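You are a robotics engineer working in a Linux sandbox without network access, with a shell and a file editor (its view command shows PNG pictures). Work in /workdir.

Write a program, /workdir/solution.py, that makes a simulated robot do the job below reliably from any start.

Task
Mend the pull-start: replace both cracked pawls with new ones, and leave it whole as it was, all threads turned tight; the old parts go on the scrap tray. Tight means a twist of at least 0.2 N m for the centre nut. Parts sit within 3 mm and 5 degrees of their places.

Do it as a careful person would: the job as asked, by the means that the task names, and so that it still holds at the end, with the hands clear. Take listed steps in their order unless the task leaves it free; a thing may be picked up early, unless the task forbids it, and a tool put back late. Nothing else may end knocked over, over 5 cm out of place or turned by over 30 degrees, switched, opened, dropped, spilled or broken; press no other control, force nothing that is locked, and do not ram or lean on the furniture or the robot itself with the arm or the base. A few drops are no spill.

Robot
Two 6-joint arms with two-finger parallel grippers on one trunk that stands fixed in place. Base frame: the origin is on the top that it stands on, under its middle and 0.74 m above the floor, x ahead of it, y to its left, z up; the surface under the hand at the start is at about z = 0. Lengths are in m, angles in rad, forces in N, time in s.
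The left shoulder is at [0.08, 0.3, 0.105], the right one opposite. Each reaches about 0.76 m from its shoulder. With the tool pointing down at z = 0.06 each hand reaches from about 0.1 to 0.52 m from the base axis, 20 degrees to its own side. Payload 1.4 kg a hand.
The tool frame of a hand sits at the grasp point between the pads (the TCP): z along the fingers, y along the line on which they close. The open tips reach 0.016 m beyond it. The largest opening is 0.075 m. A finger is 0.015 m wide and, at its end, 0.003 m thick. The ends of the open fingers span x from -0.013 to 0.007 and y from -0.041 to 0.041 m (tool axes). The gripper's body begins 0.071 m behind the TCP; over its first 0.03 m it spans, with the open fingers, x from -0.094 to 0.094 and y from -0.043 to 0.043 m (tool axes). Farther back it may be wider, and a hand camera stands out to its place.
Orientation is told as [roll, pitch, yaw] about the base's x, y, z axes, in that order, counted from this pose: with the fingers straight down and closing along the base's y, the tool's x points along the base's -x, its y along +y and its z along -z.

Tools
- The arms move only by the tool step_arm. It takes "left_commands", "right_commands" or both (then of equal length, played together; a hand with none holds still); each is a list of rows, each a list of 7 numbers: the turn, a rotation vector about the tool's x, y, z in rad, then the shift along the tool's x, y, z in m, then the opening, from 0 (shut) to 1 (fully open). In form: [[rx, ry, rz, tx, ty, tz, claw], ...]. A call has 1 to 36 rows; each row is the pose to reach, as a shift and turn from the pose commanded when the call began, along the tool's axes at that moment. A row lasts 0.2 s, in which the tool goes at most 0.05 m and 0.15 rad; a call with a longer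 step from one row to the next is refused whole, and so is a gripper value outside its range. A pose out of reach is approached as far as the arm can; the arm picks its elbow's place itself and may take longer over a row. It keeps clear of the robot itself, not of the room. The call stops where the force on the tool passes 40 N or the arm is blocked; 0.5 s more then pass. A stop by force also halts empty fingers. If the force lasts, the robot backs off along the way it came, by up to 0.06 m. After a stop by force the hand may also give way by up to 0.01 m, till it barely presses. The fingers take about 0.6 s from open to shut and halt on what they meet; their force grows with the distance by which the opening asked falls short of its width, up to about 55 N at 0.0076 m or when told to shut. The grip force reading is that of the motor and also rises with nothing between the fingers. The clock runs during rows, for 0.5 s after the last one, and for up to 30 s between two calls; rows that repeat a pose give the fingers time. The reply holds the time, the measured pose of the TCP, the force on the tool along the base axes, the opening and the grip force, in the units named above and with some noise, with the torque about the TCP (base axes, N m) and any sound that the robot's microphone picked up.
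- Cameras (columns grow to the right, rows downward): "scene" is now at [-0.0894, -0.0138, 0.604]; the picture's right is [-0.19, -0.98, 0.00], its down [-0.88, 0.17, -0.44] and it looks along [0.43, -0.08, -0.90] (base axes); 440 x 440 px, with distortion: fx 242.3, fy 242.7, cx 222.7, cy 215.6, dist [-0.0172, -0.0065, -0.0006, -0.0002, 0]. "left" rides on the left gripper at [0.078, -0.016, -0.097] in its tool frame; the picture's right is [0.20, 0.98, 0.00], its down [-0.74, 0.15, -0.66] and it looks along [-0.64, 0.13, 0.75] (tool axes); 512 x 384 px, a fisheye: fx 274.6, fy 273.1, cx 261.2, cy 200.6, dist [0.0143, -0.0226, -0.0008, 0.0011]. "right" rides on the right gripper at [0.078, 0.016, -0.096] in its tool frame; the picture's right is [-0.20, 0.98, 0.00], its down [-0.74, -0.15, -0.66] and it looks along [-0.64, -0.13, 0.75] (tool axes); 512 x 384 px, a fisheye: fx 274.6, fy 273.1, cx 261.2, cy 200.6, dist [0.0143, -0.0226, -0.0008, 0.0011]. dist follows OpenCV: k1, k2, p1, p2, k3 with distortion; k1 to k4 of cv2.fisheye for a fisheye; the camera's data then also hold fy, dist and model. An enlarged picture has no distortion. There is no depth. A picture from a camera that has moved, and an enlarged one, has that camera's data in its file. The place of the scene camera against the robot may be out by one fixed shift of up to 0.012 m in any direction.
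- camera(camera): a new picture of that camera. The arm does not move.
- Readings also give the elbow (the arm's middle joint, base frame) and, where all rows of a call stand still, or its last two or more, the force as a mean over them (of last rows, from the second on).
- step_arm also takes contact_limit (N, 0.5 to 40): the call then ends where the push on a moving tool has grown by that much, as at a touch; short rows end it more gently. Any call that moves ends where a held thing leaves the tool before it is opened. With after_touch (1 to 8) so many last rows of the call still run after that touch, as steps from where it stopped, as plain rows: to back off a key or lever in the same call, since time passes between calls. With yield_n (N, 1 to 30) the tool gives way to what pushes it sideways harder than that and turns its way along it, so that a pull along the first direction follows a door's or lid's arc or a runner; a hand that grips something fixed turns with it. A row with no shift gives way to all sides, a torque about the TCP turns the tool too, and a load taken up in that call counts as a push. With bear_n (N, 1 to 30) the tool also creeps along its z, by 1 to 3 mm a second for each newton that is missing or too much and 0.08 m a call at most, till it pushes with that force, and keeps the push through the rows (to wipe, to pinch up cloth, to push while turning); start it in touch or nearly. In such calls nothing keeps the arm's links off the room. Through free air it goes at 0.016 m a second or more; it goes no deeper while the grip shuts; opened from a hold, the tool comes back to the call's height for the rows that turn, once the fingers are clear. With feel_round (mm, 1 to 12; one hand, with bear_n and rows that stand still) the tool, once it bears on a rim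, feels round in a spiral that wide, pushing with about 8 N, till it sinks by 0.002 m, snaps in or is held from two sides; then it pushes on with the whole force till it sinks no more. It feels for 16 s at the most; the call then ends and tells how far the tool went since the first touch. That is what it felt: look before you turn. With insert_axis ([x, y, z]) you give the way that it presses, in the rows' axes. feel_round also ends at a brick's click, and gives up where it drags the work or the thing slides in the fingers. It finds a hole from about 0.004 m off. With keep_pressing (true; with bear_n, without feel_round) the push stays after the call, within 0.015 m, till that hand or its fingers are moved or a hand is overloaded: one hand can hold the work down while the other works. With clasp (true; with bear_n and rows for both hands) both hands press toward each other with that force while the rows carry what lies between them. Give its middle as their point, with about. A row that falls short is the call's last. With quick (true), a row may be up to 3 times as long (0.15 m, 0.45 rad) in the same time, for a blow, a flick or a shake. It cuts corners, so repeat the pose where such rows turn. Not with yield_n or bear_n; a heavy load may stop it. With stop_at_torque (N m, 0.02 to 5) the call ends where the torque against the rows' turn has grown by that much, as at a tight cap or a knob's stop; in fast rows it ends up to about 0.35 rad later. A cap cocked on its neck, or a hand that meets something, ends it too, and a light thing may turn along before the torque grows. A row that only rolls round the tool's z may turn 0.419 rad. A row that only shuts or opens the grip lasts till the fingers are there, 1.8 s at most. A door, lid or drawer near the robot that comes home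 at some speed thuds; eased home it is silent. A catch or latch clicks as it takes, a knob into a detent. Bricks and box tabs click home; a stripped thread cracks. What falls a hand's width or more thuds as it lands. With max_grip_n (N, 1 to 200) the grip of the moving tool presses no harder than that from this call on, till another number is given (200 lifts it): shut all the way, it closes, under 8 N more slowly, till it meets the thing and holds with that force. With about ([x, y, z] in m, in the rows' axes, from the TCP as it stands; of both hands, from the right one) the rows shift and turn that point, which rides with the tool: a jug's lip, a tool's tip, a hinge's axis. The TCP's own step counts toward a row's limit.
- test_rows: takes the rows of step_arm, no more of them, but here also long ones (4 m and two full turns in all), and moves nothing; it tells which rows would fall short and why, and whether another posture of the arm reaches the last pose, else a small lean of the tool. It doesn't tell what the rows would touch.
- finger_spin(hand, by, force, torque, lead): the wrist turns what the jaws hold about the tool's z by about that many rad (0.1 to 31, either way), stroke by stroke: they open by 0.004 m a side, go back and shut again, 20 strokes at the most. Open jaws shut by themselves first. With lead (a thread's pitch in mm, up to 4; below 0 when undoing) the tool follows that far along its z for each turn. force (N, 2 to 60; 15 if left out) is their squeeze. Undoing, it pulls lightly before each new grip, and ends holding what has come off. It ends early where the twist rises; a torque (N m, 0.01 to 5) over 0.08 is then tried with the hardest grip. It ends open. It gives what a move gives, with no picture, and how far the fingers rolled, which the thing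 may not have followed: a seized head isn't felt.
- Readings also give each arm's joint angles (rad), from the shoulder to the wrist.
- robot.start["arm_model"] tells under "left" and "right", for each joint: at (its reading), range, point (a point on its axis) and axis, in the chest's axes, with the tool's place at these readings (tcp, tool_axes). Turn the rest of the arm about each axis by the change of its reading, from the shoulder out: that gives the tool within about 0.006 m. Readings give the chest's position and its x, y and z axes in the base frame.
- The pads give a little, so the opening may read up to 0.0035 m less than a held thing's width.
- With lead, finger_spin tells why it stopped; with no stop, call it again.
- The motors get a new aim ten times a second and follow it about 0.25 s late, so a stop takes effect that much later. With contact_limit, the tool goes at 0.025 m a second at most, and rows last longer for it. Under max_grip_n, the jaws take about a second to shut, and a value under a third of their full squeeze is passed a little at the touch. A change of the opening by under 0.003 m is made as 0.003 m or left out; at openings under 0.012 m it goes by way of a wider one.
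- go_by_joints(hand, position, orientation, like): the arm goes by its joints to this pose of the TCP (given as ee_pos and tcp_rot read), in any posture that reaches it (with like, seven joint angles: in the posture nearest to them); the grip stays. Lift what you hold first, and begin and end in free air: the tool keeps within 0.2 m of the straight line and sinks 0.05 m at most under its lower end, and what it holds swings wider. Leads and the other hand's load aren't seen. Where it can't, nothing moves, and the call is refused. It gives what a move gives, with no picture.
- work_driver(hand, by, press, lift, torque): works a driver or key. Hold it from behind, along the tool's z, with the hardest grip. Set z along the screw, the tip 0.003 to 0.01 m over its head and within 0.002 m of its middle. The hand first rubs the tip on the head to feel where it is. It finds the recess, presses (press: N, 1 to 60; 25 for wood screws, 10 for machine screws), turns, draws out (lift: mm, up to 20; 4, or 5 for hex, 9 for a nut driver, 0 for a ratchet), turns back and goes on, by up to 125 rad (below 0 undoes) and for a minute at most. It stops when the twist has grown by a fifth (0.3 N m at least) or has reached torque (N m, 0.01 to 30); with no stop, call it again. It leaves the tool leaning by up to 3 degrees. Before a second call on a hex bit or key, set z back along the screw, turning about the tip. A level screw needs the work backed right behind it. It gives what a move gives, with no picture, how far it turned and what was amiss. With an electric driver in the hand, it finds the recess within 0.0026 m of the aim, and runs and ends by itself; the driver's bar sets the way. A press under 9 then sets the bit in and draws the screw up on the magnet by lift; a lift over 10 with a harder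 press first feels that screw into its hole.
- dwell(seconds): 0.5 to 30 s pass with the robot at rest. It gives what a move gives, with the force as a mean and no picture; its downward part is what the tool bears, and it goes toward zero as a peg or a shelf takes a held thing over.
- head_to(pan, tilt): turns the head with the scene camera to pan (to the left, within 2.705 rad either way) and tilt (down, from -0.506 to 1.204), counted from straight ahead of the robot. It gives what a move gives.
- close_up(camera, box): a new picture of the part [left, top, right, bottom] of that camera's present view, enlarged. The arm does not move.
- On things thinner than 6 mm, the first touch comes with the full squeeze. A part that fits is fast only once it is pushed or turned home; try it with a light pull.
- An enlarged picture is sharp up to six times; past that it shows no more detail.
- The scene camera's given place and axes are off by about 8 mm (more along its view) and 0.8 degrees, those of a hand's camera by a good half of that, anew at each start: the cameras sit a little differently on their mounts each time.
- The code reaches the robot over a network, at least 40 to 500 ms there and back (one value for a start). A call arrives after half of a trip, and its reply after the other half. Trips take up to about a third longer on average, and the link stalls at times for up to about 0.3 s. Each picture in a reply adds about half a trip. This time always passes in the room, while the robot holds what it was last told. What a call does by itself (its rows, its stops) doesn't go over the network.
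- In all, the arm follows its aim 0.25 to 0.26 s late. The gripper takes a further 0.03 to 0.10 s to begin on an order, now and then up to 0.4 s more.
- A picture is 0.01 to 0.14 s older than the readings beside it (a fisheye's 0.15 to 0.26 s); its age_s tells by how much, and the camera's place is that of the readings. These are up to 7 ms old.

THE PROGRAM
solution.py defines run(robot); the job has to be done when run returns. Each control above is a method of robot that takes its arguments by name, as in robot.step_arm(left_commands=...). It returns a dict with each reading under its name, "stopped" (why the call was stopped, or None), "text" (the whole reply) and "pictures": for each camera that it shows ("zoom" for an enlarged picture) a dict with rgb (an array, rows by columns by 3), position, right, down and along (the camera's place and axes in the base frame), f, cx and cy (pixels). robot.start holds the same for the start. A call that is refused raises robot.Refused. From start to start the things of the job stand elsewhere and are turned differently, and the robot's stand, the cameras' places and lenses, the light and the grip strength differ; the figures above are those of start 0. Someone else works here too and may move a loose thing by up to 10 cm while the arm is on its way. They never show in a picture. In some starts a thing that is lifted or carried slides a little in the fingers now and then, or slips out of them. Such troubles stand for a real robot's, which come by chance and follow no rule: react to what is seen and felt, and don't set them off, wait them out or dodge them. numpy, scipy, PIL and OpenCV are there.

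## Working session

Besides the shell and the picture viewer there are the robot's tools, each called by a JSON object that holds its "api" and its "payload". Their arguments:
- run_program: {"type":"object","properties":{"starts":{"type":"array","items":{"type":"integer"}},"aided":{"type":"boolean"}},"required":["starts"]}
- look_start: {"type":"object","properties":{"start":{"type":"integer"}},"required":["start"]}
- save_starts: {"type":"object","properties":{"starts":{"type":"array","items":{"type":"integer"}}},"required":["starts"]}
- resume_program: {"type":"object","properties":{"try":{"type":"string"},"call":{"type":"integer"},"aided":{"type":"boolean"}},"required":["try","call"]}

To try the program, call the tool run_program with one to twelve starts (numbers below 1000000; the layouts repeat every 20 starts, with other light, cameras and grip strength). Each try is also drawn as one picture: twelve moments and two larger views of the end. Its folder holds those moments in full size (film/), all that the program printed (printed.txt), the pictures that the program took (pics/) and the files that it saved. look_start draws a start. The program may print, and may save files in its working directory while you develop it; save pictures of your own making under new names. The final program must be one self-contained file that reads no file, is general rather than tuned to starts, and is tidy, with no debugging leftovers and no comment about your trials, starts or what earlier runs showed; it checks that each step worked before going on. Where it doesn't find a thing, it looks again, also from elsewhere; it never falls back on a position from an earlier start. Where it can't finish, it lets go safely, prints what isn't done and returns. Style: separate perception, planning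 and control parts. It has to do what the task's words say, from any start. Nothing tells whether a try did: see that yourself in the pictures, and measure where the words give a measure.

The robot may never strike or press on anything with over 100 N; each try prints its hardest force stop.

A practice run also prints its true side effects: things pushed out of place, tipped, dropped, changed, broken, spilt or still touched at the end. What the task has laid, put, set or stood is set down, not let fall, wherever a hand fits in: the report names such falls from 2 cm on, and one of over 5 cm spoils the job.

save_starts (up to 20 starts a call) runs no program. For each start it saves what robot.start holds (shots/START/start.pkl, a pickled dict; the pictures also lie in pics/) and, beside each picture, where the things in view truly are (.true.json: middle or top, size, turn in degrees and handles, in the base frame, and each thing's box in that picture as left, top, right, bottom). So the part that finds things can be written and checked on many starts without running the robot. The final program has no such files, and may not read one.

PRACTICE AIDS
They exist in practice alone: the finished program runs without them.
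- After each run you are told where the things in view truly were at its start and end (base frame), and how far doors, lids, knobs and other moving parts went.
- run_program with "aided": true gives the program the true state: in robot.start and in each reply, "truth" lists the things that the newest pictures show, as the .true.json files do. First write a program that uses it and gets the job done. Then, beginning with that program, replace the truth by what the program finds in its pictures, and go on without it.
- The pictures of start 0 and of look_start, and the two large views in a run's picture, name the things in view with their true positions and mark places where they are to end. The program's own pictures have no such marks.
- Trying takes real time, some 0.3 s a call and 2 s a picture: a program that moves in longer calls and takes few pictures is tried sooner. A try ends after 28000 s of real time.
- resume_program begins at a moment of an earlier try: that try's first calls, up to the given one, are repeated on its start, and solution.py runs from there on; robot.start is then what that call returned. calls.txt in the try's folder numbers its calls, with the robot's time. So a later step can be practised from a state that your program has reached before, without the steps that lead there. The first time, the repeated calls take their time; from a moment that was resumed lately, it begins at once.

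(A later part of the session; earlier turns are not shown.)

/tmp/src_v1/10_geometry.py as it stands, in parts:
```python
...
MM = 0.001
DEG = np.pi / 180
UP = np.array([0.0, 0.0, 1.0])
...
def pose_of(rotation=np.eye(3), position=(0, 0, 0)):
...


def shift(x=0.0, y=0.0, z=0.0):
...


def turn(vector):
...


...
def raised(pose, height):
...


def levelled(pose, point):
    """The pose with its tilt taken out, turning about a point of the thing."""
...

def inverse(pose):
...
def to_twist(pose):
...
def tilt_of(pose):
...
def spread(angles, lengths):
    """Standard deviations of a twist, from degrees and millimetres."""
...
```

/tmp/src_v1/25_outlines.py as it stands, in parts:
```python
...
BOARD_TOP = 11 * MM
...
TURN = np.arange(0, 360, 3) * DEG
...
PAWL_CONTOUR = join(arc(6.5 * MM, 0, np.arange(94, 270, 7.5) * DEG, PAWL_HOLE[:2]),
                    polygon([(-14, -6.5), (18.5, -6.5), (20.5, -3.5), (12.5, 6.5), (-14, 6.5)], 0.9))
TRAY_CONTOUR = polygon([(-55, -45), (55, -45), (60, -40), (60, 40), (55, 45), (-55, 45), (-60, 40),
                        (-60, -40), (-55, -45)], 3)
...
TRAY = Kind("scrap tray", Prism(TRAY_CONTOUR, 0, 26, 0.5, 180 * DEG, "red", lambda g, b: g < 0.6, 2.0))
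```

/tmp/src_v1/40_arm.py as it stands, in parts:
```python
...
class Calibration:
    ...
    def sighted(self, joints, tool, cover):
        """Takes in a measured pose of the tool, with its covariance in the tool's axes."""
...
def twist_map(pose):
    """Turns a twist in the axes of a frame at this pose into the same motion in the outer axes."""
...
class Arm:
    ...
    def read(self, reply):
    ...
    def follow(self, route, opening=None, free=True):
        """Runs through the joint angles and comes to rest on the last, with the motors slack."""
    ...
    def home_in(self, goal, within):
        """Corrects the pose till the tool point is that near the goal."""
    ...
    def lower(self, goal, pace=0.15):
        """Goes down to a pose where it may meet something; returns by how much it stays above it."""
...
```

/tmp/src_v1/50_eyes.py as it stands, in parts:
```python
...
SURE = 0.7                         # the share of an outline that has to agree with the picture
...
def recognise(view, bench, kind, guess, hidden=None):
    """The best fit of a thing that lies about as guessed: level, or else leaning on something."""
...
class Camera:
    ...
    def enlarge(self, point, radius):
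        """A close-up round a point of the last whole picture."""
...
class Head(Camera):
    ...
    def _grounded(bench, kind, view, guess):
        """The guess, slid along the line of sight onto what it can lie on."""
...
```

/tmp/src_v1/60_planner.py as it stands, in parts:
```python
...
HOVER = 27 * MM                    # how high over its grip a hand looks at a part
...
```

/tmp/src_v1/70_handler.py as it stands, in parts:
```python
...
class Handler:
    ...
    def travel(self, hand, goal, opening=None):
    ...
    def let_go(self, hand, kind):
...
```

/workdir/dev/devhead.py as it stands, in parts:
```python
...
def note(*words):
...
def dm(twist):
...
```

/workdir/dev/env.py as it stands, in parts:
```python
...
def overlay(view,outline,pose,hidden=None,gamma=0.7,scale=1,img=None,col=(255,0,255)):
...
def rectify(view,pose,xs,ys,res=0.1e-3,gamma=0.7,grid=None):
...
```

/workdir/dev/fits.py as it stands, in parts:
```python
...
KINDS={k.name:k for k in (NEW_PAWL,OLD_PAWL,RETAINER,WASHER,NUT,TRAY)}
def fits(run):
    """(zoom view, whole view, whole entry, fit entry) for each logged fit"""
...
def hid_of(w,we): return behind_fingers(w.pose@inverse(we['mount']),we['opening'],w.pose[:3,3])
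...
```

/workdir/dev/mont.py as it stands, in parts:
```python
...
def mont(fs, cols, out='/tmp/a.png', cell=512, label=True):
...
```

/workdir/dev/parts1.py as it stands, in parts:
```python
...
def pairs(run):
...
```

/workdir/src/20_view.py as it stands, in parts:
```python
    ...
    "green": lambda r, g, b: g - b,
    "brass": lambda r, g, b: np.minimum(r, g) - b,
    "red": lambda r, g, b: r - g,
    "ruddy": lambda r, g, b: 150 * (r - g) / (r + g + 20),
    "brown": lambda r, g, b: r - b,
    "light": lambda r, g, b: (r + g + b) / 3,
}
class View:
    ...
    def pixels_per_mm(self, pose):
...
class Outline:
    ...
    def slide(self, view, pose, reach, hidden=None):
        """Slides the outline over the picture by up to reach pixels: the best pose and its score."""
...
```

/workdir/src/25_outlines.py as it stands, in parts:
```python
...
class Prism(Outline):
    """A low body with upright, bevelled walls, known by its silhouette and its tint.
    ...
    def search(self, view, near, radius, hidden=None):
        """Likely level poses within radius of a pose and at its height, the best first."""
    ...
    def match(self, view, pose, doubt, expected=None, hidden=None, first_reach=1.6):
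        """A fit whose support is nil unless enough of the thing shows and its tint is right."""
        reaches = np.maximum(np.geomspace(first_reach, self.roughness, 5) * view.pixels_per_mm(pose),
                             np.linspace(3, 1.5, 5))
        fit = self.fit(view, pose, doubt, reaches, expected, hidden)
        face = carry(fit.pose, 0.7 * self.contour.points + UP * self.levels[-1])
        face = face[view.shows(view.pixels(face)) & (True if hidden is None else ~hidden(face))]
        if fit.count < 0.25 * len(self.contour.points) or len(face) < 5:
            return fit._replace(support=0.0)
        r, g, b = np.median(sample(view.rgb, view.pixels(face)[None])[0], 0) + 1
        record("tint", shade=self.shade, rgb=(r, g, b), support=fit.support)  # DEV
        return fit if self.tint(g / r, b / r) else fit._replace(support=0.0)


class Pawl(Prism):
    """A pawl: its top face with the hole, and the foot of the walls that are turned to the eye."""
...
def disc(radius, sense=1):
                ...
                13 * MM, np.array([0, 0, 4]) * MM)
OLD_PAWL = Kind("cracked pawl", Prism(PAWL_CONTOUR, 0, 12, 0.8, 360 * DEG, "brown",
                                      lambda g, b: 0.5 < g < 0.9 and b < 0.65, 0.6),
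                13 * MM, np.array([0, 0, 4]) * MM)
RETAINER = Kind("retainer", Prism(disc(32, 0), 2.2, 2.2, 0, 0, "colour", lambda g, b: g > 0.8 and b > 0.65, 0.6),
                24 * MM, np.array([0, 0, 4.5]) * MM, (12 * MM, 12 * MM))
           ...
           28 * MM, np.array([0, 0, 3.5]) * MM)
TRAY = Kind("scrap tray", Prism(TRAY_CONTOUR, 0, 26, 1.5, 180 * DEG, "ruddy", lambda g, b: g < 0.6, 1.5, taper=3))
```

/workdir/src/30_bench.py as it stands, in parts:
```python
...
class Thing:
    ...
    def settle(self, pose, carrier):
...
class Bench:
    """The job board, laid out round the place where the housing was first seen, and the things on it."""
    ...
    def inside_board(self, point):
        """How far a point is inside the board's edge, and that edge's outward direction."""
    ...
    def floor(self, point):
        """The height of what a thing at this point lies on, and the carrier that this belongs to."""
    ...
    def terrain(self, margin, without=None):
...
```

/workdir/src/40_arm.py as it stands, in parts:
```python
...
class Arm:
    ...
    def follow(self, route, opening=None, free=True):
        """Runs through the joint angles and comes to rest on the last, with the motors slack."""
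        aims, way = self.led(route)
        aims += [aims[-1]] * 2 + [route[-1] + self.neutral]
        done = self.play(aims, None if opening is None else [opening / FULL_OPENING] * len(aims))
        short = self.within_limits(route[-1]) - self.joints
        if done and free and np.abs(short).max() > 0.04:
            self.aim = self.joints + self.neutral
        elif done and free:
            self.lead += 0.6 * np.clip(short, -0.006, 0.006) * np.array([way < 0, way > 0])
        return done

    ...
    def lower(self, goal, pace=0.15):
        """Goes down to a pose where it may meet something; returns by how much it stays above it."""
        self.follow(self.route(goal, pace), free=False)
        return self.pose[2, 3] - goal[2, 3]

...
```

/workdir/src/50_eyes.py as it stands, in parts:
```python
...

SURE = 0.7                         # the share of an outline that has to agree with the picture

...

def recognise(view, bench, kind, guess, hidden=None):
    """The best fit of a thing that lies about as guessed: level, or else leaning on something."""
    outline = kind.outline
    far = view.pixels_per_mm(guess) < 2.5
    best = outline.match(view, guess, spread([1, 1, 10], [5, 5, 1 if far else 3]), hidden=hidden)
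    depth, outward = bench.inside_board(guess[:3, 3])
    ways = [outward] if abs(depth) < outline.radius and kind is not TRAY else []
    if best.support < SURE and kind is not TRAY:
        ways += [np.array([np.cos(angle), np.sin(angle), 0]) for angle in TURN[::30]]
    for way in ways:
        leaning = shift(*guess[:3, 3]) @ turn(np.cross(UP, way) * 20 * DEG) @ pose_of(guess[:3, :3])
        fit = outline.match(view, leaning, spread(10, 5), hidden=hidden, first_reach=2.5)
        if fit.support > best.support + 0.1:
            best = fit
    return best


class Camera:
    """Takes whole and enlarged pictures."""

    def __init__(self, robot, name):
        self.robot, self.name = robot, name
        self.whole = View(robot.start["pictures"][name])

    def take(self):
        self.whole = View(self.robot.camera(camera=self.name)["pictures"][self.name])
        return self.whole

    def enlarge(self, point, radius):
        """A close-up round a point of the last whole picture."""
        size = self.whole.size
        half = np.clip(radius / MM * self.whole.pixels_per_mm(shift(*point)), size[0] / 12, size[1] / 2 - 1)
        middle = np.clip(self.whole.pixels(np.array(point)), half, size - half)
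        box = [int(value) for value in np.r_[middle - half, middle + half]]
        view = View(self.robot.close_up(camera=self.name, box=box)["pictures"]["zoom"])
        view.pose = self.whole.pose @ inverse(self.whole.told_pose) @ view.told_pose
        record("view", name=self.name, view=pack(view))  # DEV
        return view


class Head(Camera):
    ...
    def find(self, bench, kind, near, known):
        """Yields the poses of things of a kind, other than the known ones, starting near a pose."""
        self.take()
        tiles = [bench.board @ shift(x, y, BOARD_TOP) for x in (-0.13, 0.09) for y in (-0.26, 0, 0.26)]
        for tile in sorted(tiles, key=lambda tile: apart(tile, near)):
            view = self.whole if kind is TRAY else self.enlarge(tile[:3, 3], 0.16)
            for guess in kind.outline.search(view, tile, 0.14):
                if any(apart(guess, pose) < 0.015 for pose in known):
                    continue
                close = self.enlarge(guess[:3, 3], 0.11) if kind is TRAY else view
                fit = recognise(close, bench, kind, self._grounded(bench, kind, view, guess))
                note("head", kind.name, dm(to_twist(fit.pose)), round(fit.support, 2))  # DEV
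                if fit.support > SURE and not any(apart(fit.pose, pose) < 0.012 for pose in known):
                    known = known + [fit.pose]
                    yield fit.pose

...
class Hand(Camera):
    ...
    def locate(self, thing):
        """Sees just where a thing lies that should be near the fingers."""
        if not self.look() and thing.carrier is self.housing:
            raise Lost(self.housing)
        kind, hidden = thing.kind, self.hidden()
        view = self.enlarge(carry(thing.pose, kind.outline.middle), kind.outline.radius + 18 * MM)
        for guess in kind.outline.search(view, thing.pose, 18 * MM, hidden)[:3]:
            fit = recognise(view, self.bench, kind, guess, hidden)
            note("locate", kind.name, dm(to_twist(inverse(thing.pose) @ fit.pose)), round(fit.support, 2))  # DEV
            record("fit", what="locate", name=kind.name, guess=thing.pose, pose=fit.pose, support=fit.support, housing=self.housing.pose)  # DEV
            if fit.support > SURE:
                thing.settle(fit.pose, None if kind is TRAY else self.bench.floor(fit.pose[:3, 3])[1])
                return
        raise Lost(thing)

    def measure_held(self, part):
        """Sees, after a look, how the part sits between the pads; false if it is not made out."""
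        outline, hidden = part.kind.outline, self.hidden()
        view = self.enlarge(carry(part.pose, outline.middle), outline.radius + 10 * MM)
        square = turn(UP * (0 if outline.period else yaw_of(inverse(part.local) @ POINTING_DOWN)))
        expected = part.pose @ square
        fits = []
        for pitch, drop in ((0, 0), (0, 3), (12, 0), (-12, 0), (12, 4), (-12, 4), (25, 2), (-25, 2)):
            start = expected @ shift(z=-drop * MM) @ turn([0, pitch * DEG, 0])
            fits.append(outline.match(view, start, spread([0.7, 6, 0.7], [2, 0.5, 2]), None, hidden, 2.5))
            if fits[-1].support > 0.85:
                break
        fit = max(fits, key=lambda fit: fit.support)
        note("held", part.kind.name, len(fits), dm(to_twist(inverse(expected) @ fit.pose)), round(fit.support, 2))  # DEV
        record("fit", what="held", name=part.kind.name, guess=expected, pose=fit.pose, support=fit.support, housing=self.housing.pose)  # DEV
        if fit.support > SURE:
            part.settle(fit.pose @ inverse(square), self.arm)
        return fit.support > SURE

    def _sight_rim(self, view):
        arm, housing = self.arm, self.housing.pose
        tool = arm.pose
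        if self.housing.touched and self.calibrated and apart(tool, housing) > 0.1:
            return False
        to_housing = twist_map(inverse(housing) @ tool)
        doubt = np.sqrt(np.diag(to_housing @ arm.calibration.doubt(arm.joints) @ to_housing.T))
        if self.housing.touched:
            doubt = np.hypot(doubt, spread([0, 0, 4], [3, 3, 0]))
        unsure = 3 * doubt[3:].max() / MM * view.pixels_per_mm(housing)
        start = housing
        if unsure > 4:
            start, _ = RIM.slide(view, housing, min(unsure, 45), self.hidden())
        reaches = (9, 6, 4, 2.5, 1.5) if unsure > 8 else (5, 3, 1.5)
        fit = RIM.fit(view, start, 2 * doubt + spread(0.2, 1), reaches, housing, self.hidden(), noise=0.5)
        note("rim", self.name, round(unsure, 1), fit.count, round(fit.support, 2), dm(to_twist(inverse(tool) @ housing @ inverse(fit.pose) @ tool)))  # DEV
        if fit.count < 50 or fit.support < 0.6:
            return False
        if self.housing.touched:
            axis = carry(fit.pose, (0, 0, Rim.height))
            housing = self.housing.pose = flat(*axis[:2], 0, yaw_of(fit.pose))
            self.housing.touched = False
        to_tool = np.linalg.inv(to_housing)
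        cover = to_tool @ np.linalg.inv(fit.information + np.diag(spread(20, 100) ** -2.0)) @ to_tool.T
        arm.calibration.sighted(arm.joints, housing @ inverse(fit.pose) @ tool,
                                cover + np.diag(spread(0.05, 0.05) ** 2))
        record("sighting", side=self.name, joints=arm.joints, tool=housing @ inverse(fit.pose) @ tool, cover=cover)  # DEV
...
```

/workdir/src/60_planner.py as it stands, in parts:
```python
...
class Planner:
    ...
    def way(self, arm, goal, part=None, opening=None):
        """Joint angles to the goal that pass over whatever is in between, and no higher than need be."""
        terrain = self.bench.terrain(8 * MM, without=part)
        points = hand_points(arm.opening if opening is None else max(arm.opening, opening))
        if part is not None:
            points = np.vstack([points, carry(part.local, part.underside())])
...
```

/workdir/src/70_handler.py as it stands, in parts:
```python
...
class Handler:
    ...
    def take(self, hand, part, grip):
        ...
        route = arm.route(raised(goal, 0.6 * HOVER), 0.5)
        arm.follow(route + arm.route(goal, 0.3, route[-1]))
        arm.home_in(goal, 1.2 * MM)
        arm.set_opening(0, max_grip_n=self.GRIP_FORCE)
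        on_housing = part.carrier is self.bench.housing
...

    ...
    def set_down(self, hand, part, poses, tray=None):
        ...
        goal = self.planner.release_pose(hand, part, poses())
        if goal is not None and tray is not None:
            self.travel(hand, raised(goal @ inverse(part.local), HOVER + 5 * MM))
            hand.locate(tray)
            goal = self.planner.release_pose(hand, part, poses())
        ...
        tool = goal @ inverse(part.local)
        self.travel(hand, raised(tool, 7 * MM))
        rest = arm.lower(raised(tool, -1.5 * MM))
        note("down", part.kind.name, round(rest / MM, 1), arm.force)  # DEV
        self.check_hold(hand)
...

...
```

View /tmp/a.png

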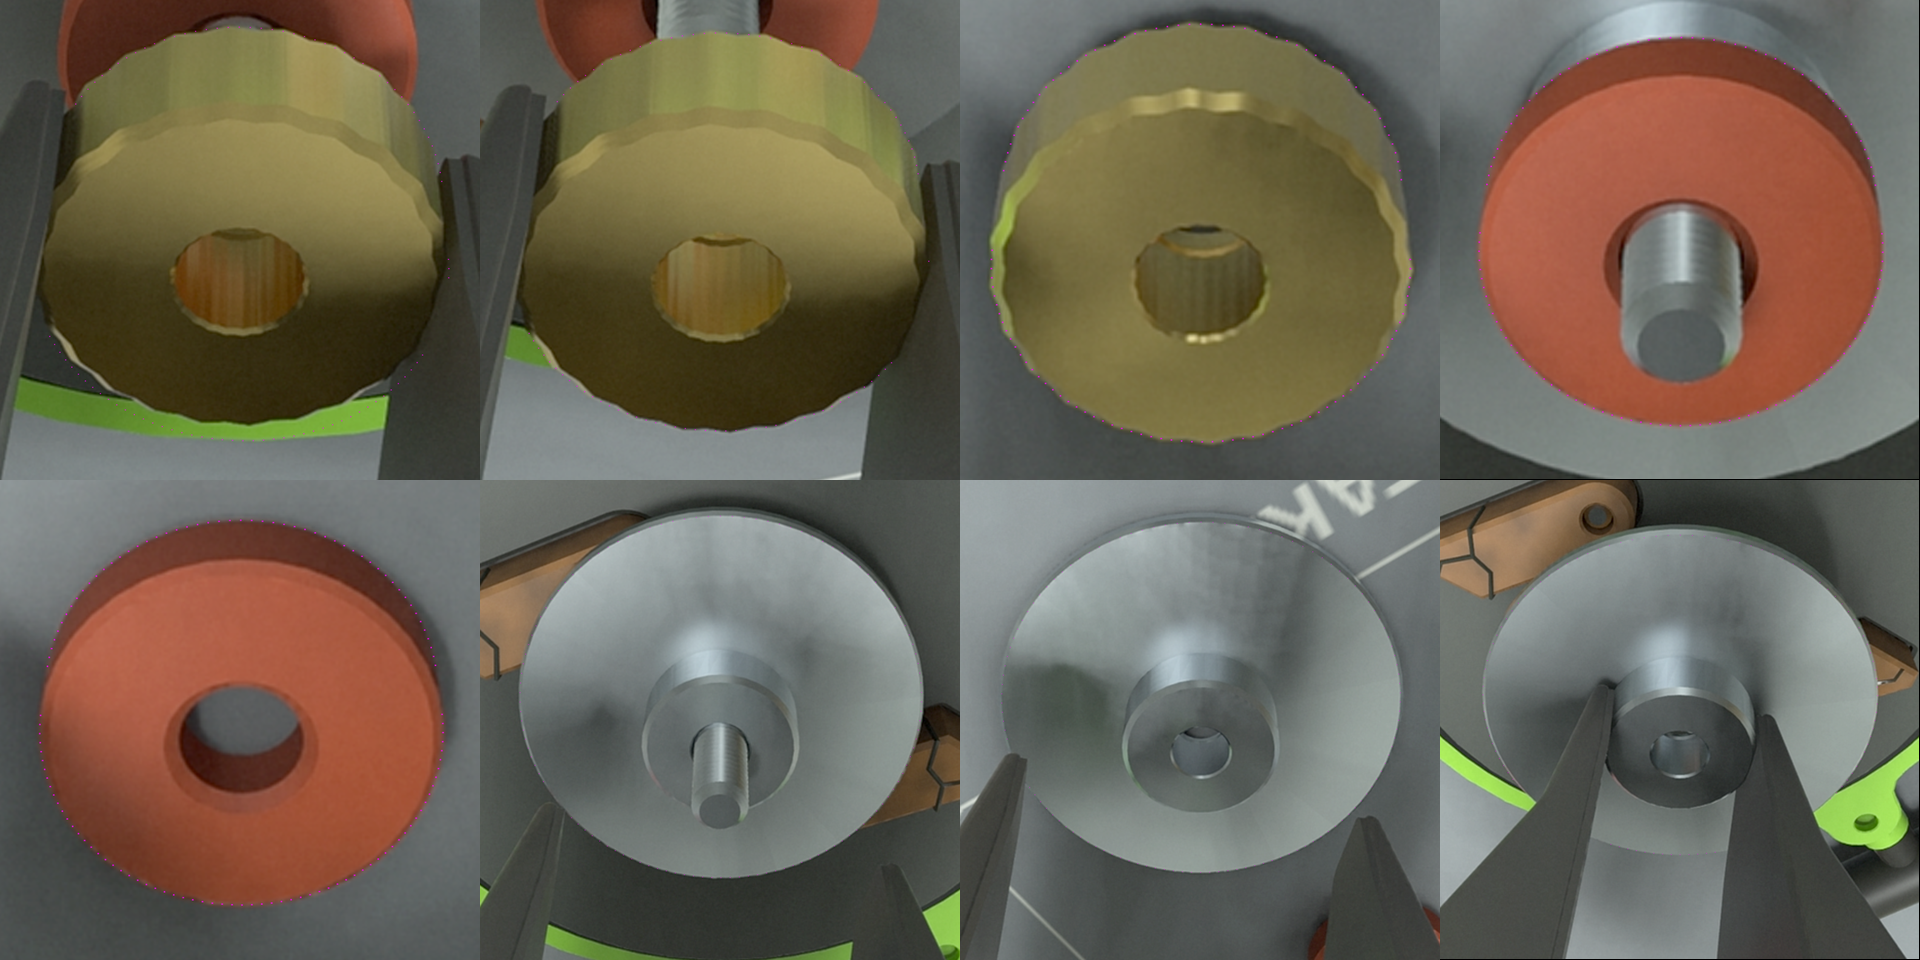

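```bash
cd /workdir && cat > dev/ed.py <<'EOF'
def ed(name,*pairs):
    import glob
    p=glob.glob(f'/workdir/src/{name}*')[0]; s=open(p).read()
    for a,b in zip(pairs[::2],pairs[1::2]):
        assert s.count(a)==1,(p,s.count(a),a)
        s=s.replace(a,b)
    open(p,'w').write(s)
def between(name,start,end,new):
    import glob
    p=glob.glob(f'/workdir/src/{name}*')[0]; s=open(p).read()
    assert s.count(start)==1,(p,s.count(start),start)
    i=s.index(start); j=s.index(end,i+len(start)) if end else len(s)
    open(p,'w').write(s[:i]+new+s[j:])
EOF
python3 - <<'EOF'
exec(open('/workdir/dev/ed.py').read())
ed('20','''    "brass": lambda r, g, b: np.minimum(r, g) - b,
''','''    "brass": lambda r, g, b: np.min([g - b, 3 * r - 2 * g - b, 2.5 * g - r - 1.5 * b], 0).clip(0),
''','''    "brown": lambda r, g, b: r - b,
''','''    "brown": lambda r, g, b: 2 * np.minimum(r - g, g - b).clip(0),
''')
ed('25','''Prism(PAWL_CONTOUR, 0, 12, 0.8, 360 * DEG, "brown",
                                      lambda g, b: 0.5 < g < 0.9 and b < 0.65, 0.6),''','''Pawl("brown", lambda g, b: 0.5 < g < 0.9 and b < 0.65, 0.6),''',
'Prism(disc(32, 0), 2.2, 2.2,','Prism(disc(32, 0), 1.2, 1.2,')
ed('50','SURE = 0.7  ','SURE = 0.6  ')
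between('50','def recognise(','class Camera','''def recognise(view, bench, kind, guess, hidden=None):
    """The best fit of a thing that lies about as guessed: level, or else leaning on something."""
    outline = kind.outline
    far = view.pose[2, 3] > 0.4
    best = outline.match(view, guess, spread([0.2, 0.2, 10], [5, 5, 1 if far else 3]), hidden=hidden)
    if kind is TRAY:
        return best
    depth, outward = bench.inside_board(guess[:3, 3])
    ways = [(outward, 0.03)] if abs(depth) < outline.radius + 5 * MM else []
    if best.support < SURE:
        ways += [(np.array([np.cos(angle), np.sin(angle), 0]), 0.15) for angle in TURN[::30]]
    level_support = best.support
    for way, lead in ways:
        leaning = shift(*guess[:3, 3]) @ turn(np.cross(UP, way) * 20 * DEG) @ pose_of(guess[:3, :3])
        fit = outline.match(view, leaning, spread(10, [5, 5, 3]), hidden=hidden, first_reach=2.5)
        if fit.support > max(best.support, level_support + lead):
            best = fit
    return best


''')
ed('50','''                close = self.enlarge(guess[:3, 3], 0.11) if kind is TRAY else view
                fit = recognise(close, bench, kind, self._grounded(bench, kind, view, guess))
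''','''                guess = self._grounded(bench, kind, view, guess)
                if recognise(view, bench, kind, guess).support < 0.7 * SURE:
                    continue
                fit = recognise(self.enlarge(guess[:3, 3], 1.5 * kind.outline.radius), bench, kind, guess)
''','''                thing.settle(fit.pose, None if kind is TRAY else self.bench.floor(fit.pose[:3, 3])[1])
                return
''','''                carrier = None if kind is TRAY else self.bench.floor(fit.pose[:3, 3])[1]
                thing.settle(fit.pose if carrier or kind is TRAY else self._sight_floor(kind, fit.pose), carrier)
                return
''')
between('50','        fits = []\n        for pitch, drop','        note("held"','''        fits = []
        for pitch in np.array([0, 12, -12, 25, -25]) * DEG:
            start = expected @ turn([0, pitch, 0])
            for pose in (start, outline.slide(view, start, 7 * view.pixels_per_mm(start), hidden)[0]):
                fits.append(outline.match(view, pose, spread([0.7, 6, 0.7], [3, 0.5, 3]), start, hidden, 2.5))
            fit = max(fits, key=lambda fit: fit.support)
            if fit.support > 0.8:
                break
''')
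ed('50','''    def _sight_rim(self, view):
''','''    def _sight_floor(self, kind, pose):
        """Puts the arm's height right by a part that lies flat; returns the part's pose as it then is."""
        arm, point = self.arm, pose[:3, 3]
        miss, tool = self.bench.floor(point)[0] - point[2], arm.pose
        if tilt_of(pose) > 3 * DEG or abs(miss) > 8 * MM or abs(self.bench.inside_board(point)[0]) < 0.012:
            return pose
        to_tool = twist_map(inverse(tool) @ shift(*point))
        arm.calibration.sighted(arm.joints, raised(tool, miss),
                                to_tool @ np.diag(spread(20, [200, 200, 0.8]) ** 2) @ to_tool.T)
        note("   floor", round(miss / MM, 1), dm(to_twist(inverse(tool) @ arm.pose)))  # DEV
        return arm.pose @ inverse(tool) @ pose

    def _sight_rim(self, view):
''')
ed('50','def _sight_floor(self, kind, pose)','def _sight_floor(self, pose)','self._sight_floor(kind, fit.pose)','self._sight_floor(fit.pose)')
ed('40','''            self.lead += 0.6 * np.clip(short, -0.006, 0.006) * np.array([way < 0, way > 0])
''','''            learnt = 0.6 * np.clip(short, -0.006, 0.006) * np.array([way < 0, way > 0])
            self.lead = np.clip(self.lead + learnt, [[-0.022], [-0.004]], [[0.004], [0.022]])
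''')
ed('60','''        terrain = self.bench.terrain(8 * MM, without=part)
''','''        terrain = self.bench.terrain(8 * MM, without=part)
        terrain.heights = terrain.heights.clip(BOARD_TOP + 0.024)    # loose things may have been moved
''')
ed('70','''        arm.follow(route + arm.route(goal, 0.3, route[-1]))
        arm.home_in(goal, 1.2 * MM)
''','''        if not arm.follow(route + arm.route(goal, 0.3, route[-1])) or arm.pose[2, 3] > goal[2, 3] + 4 * MM:
            self.let_go(hand, kind)
            return False
        arm.home_in(goal, 1.2 * MM)
''','''        self.travel(hand, raised(tool, 7 * MM))
        rest = arm.lower(raised(tool, -1.5 * MM))
''','''        self.travel(hand, raised(tool, HOVER + 3 * MM))
        rest = arm.lower(raised(tool, -1.5 * MM))
''','''        if goal is not None and tray is not None:
            self.travel(hand, raised(goal @ inverse(part.local), HOVER + 5 * MM))
''','''        if goal is not None and tray is not None:
            self.travel(hand, raised(goal @ inverse(part.local), HOVER + 3 * MM))
''')
ed('40','''        self.follow(self.route(goal, pace), free=False)
''','''        near = raised(goal, 12 * MM)
        route = self.route(near, 0.3) if self.pose[2, 3] > near[2, 3] + 8 * MM else []
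        self.follow(route + self.route(goal, pace, route[-1] if route else None), free=False)
''')
EOF
sed -i 's/extra = \[l for l in reply.get("text", "").split("\\n") if l and not l.startswith(("left", "right", "chest", "head", "time"))\]/extra = [l[:200] for l in reply.get("text", "").split("\\n") if l and not l.startswith(("left", "right", "chest", "head", "time", "stops so far", "stopped in"))]/' dev/devhead.py; grep -n "extra =" dev/devhead.py
cat > /tmp/t.py <<'EOF'
exec(open('/workdir/dev/fits.py').read())
for s in (2,9,15,7,0):
    F=fits(f'008_start{s}'); bench=Bench(F[0][3]['housing'])
    for z,w,we,e in F:
        hid=hid_of(w,we); k=KINDS[e['name']]; o=k.outline
        if e['what']=='locate':
            g=levelled(e['guess'],o.middle)
            fs=[recognise(z,bench,k,q,hid) for q in o.search(z,g,18*MM,hid)[:3]]
            f=next((f for f in fs if f.support>SURE),fs[0]); info=[float(round(f.support,2)) for f in fs]
        else:
            fs=[]; expected=e['guess']
            for pitch in np.array([0, 12, -12, 25, -25]) * DEG:
                start = expected @ turn([0, pitch, 0])
                for pose in (start, o.slide(z, start, 7 * z.pixels_per_mm(start), hid)[0]):
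                    fs.append(o.match(z, pose, spread([0.7, 6, 0.7], [3, 0.5, 3]), start, hid, 2.5))
            f=max(fs,key=lambda f:f.support); info=[float(round(f.support,2)) for f in fs]
        print(s,e['name'][:5],e['what'],info,'tilt',round(tilt_of(f.pose)/DEG,1),dm(to_twist(f.pose))[2:], dm(to_twist(inverse(e['guess'])@f.pose)) if e['what']=='held' else '')
EOF
python3 /tmp/t.py; python3 dev/mock.py 4 9
```

```text
37:            extra = [l[:200] for l in reply.get("text", "").split("\n") if l and not l.startswith(("left", "right", "chest", "head", "time", "stops so far", "stopped in"))]
2 new p locate [0.99] tilt 0.4 [-49.13 152.08 -23.35  12.72] 
2 new p held [0.98, 0.98, 0.98, 0.98, 0.29, 0.98, 0.0, 0.0, 0.41, 0.98] tilt 0.6 [-49.21 153.08 -23.84  41.84] [-0.01 -0.27 -0.1   0.03 -0.15  0.01]
2 new p locate [0.99, 0.32, 0.34] tilt 0.5 [ -0.31 232.5  -26.07  12.1 ] 
2 new p locate [0.98, 0.43, 0.27] tilt 0.5 [176.26 158.48 -70.18  17.38] 
2 new p held [0.41, 0.53, 0.43, 0.86, 0.51, 0.25, 0.55, 0.86, 0.31, 0.0] tilt 1.1 [174.98 157.28 -72.29  44.91] [ 0.18  1.96 -1.15 10.7  -0.22  9.76]
2 new p locate [1.0, 0.24, 0.27] tilt 0.4 [-178.01  226.06  -72.57   15.52] 
2 scrap locate [0.77] tilt 0.3 [ 44.95 372.62 -44.55   6.02] 
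9 new p locate [0.8, 0.22] tilt 13.9 [  -3.03  192.34 -104.92    9.35] 
9 new p held [0.88, 0.88, 0.88, 0.88, 0.45, 0.86, 0.0, 0.47, 0.37, 0.86] tilt 20.6 [  -2.54  193.17 -104.81   38.71] [ 0.98 -2.5  -0.35 -0.27  0.28  0.56]
9 new p locate [1.0, 0.35] tilt 0.3 [  0.08 253.65 -34.45  13.16] 
9 new p locate [0.99, 0.28] tilt 0.3 [-76.56 305.66 -77.62  13.87] 
9 new p held [0.72, 0.72, 0.51, 0.51, 0.72, 0.73, 0.54, 0.48, 0.0, 0.0] tilt 0.2 [-77.33 304.35 -76.45  46.39] [ 0.04 -0.06 -0.36 -1.38 -0.29  0.28]
9 new p locate [1.0, 0.0, 0.35] tilt 0.1 [-180.    328.84  -35.55   13.24] 
15 new p locate [0.95, 0.16] tilt 0.2 [-167.52  218.11 -120.8    14.01] 
15 new p held [0.89, 0.89, 0.43, 0.89, 0.59, 0.41, 0.5, 0.43, 0.35, 0.52] tilt 0.5 [-167.2   220.58 -120.7    43.57] [ 0.08  0.23  0.23  1.12 -0.09  1.77]
15 new p locate [0.98, 0.0, 0.3] tilt 0.2 [179.83 252.7  -30.32  13.13] 
15 new p locate [0.7] tilt 0.5 [-64.28 131.98 -31.32   6.31] 
15 new p locate [0.83, 0.28, 0.26] tilt 0.2 [-63.43 131.63 -28.99   3.39] 
15 new p held [0.78, 0.78, 0.41, 0.54, 0.78, 0.38, 0.41, 0.38, 0.0, 0.31] tilt 0.3 [-63.31 131.62 -29.65  32.29] [-0.16  0.11  0.38 -0.29 -0.12  0.34]
15 new p locate [0.94, 0.21] tilt 0.2 [-119.95  223.61  -73.03   13.35] 
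15 scrap locate [0.82] tilt 0.3 [-27.43 337.04 -99.58  10.48] 
7 new p locate [0.88, 0.26, 0.31] tilt 18.4 [171.35 130.5  -99.94  12.01] 
7 new p held [0.88, 0.86, 0.44, 0.88, 0.76, 0.84, 0.38, 0.86, 0.57, 0.76] tilt 18.2 [ 169.8   132.61 -101.78   34.84] [ 1.1  -6.41  0.11  0.68  0.4   0.82]
7 new p locate [1.0, 0.22] tilt 0.2 [-150.27  181.84 -114.44   12.54] 
7 new p locate [0.99, 0.35] tilt 0.3 [ 10.61 178.89 -61.04  12.54] 
7 new p held [0.5, 0.96, 0.33, 0.96, 0.96, 0.96, 0.0, 0.33, 0.44, 0.96] tilt 0.8 [ 10.51 178.95 -59.73  41.75] [ 0.11 -3.39 -0.22 -9.33 -0.19 11.51]
7 new p locate [1.0, 0.37] tilt 0.4 [ -0.34 229.31 -36.87  12.01] 
7 scrap locate [0.66] tilt 0.0 [-64.62 365.73 -88.41   3.72] 
0 new p locate [0.79, 0.31, 0.16] tilt 0.1 [-99.43 176.15 -62.8   15.35] 
0 new p held [0.81, 0.81, 0.46, 0.81, 0.8, 0.35, 0.46, 0.46, 0.0, 0.0] tilt 0.8 [-98.81 176.43 -61.51  45.43] [ 0.06  0.31  0.18  0.02 -0.1   0.22]
0 new p locate [0.99, 0.2, 0.21] tilt 0.3 [179.93 212.79 -54.48  12.82] 
0 new p locate [1.0, 0.31, 0.29] tilt 0.3 [137.44 258.09 -36.1   13.09] 
0 new p held [0.98, 0.98, 0.98, 0.98, 0.47, 0.98, 0.38, 0.98, 0.3, 0.98] tilt 0.4 [137.61 258.34 -35.4   44.37] [ 0.32  0.05 -0.    0.51  0.15  0.13]
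0 new p locate [1.0, 0.34] tilt 0.5 [ -0.17 288.83 -41.91  12.99] 
0 scrap locate [0.88] tilt 0.9 [  78.14  405.85 -107.     12.3 ] 
Both pawls are replaced and the nut is tight.
4 sim 471 calls 180 cpu 16 wL0.23 rL0.23 cR0.15 cR0.12 nL0.15~ nL0.15 nR0.27~ nL0.25 rL0.23 wL0.23 nL0.23
Both pawls are replaced and the nut is tight.
9 sim 521 calls 191 cpu 15 wL0.23 rL0.27 cR0.15 cL0.23~ cR0.23 nR0.26~ nL0.25 nR0.26~ nL0.26 rL0.27 wL0.23 nL0.23
```

```bash
cd /workdir && cat > /tmp/t.py <<'EOF'
exec(open('/workdir/dev/fits.py').read())
ims=[];im2=[]
for s in (2,15,7,0):
    F=fits(f'008_start{s}'); bench=Bench(F[0][3]['housing'])
    for z,w,we,e in F:
        if e['name']!='scrap tray': continue
        hid=hid_of(w,we); k=TRAY; o=k.outline
        g=levelled(e['guess'],o.middle); g[2,3]=0.012
        f=recognise(z,bench,k,o.search(z,g,18*MM,hid)[0],hid); print(s,dm(to_twist(f.pose)),f.support)
        ims.append(overlay(z,o,f.pose,hid,scale=2,gamma=0.8,col=(0,255,255)))
        im2.append(rectify(z,f.pose@shift(z=0.025),(-0.075,0.075),(-0.06,0.06),res=0.2e-3,grid=0.015))
mont(ims[:3]+im2[:3],3,cell=620)
EOF
python3 /tmp/t.py
```

```text
2 [ -0.24   0.45  44.97 372.91 -45.26   9.66] 0.9541284403669725
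15 [   0.85    0.18  -27.33  337.03 -100.14   13.74] 0.9482758620689655
7 [  0.07  -0.13 -64.69 354.66 -89.6   12.82] 0.711864406779661
0 [  -0.99   -0.08   78.13  405.85 -107.     12.3 ] 0.8761061946902655
```

View /tmp/a.png

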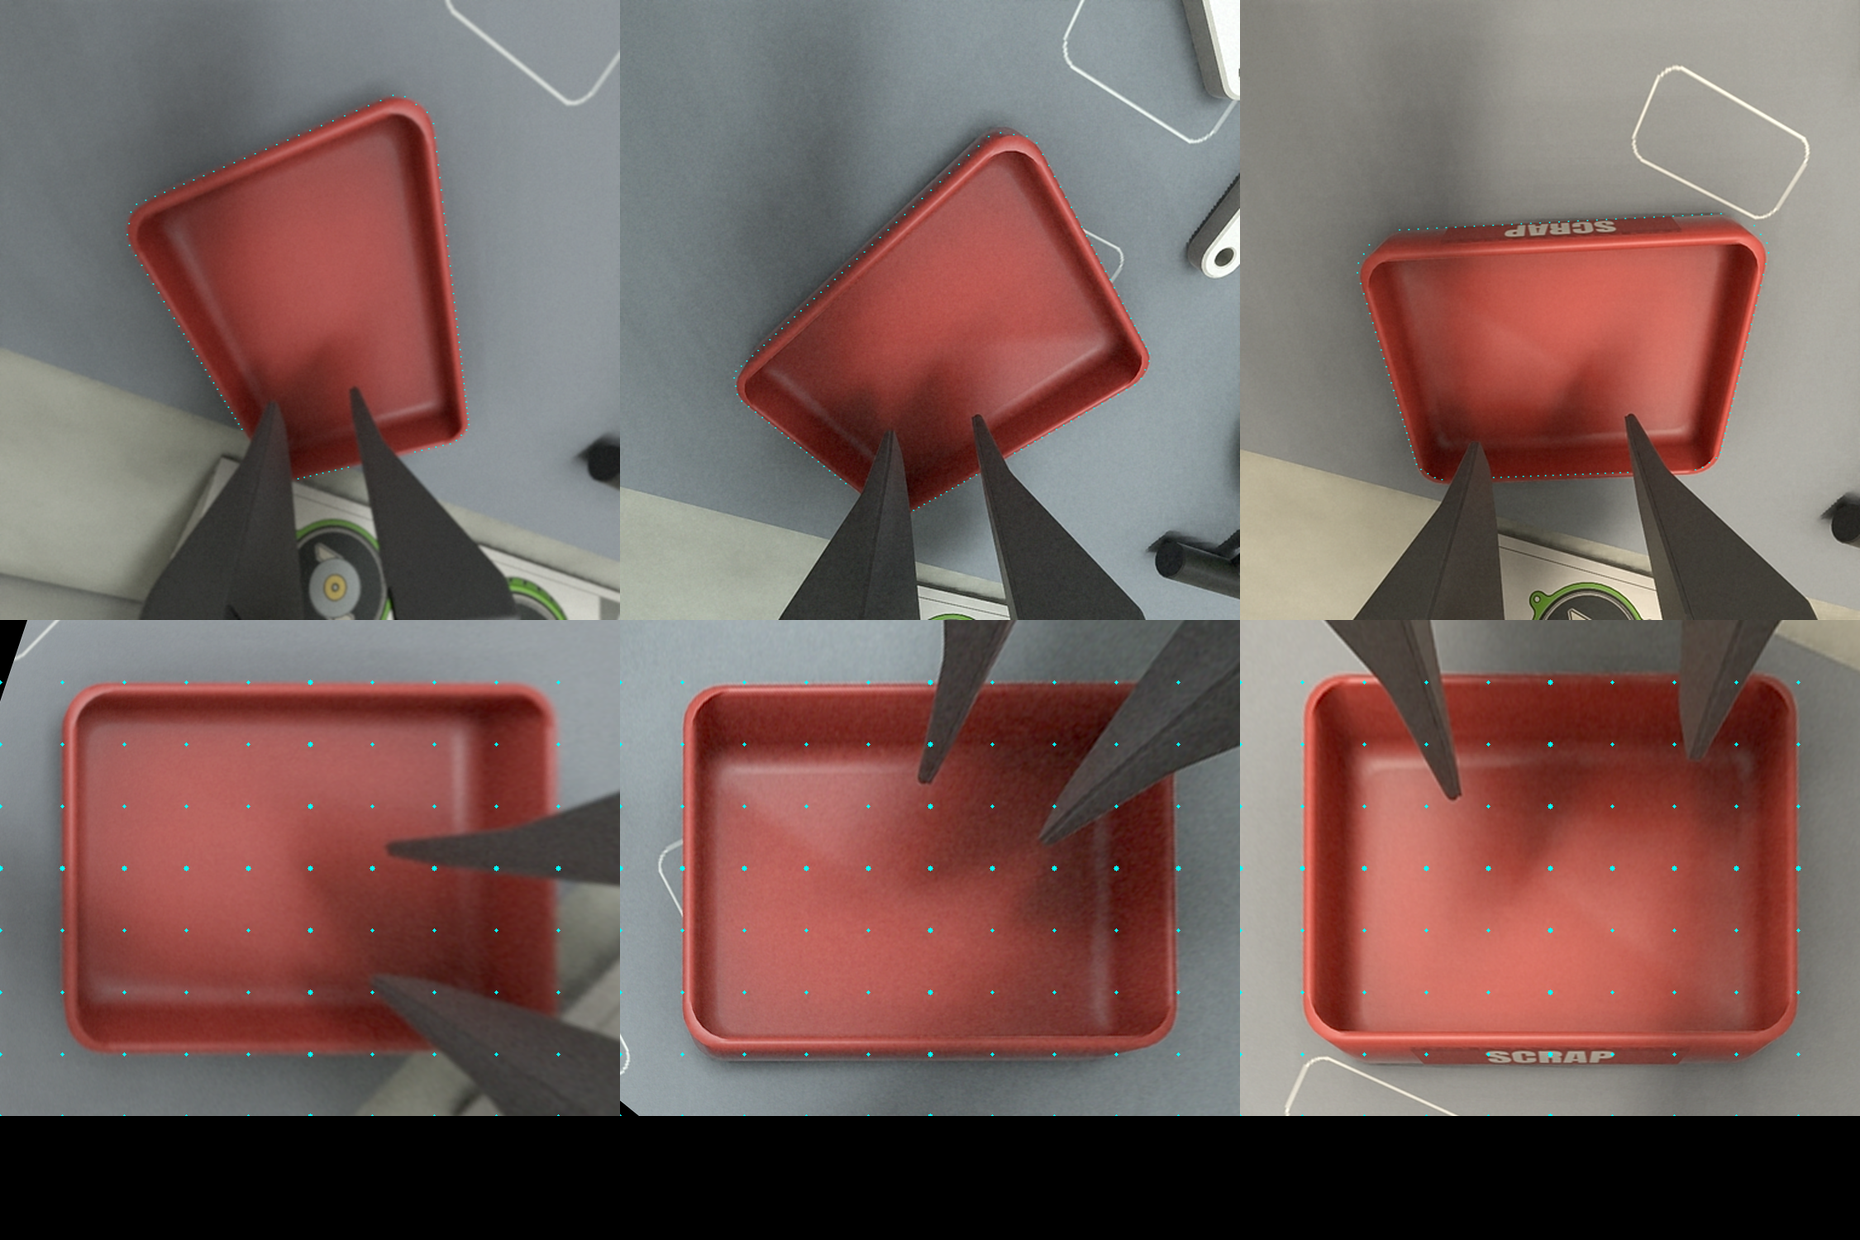

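```bash
cd /workdir && python3 - <<'EOF'
exec(open('/workdir/dev/ed.py').read())
ed('25','Prism(TRAY_CONTOUR, 0, 26, 1.5, 180 * DEG, "ruddy", lambda g, b: g < 0.6, 1.5, taper=3)','Prism(TRAY_CONTOUR, 3, 26, 1.5, 180 * DEG, "ruddy", lambda g, b: g < 0.6, 2, taper=3)')
ed('50','[5, 5, 1 if far else 3]','[5, 5, 0.3 if far else 3]')
ed('25','''        reaches = np.maximum(np.geomspace(first_reach, self.roughness, 5)''','''        reaches = np.maximum(np.geomspace(max(first_reach, 2 * self.roughness), self.roughness, 5)''')
EOF
sed -i 's/^mont.*//' /tmp/t.py; python3 /tmp/t.py; python3 dev/build.py
```

```text
2 [ -0.22   0.38  44.98 372.94 -45.23   9.64] 0.9908256880733946
15 [   0.75    0.21  -27.3   337.   -100.17   13.75] 0.9741379310344828
7 [ -0.17   0.07 -64.75 357.22 -88.39  12.69] 0.8706896551724138
0 [  -0.94   -0.05   78.08  405.79 -106.99   12.32] 0.9203539823008849
1954 lines
```

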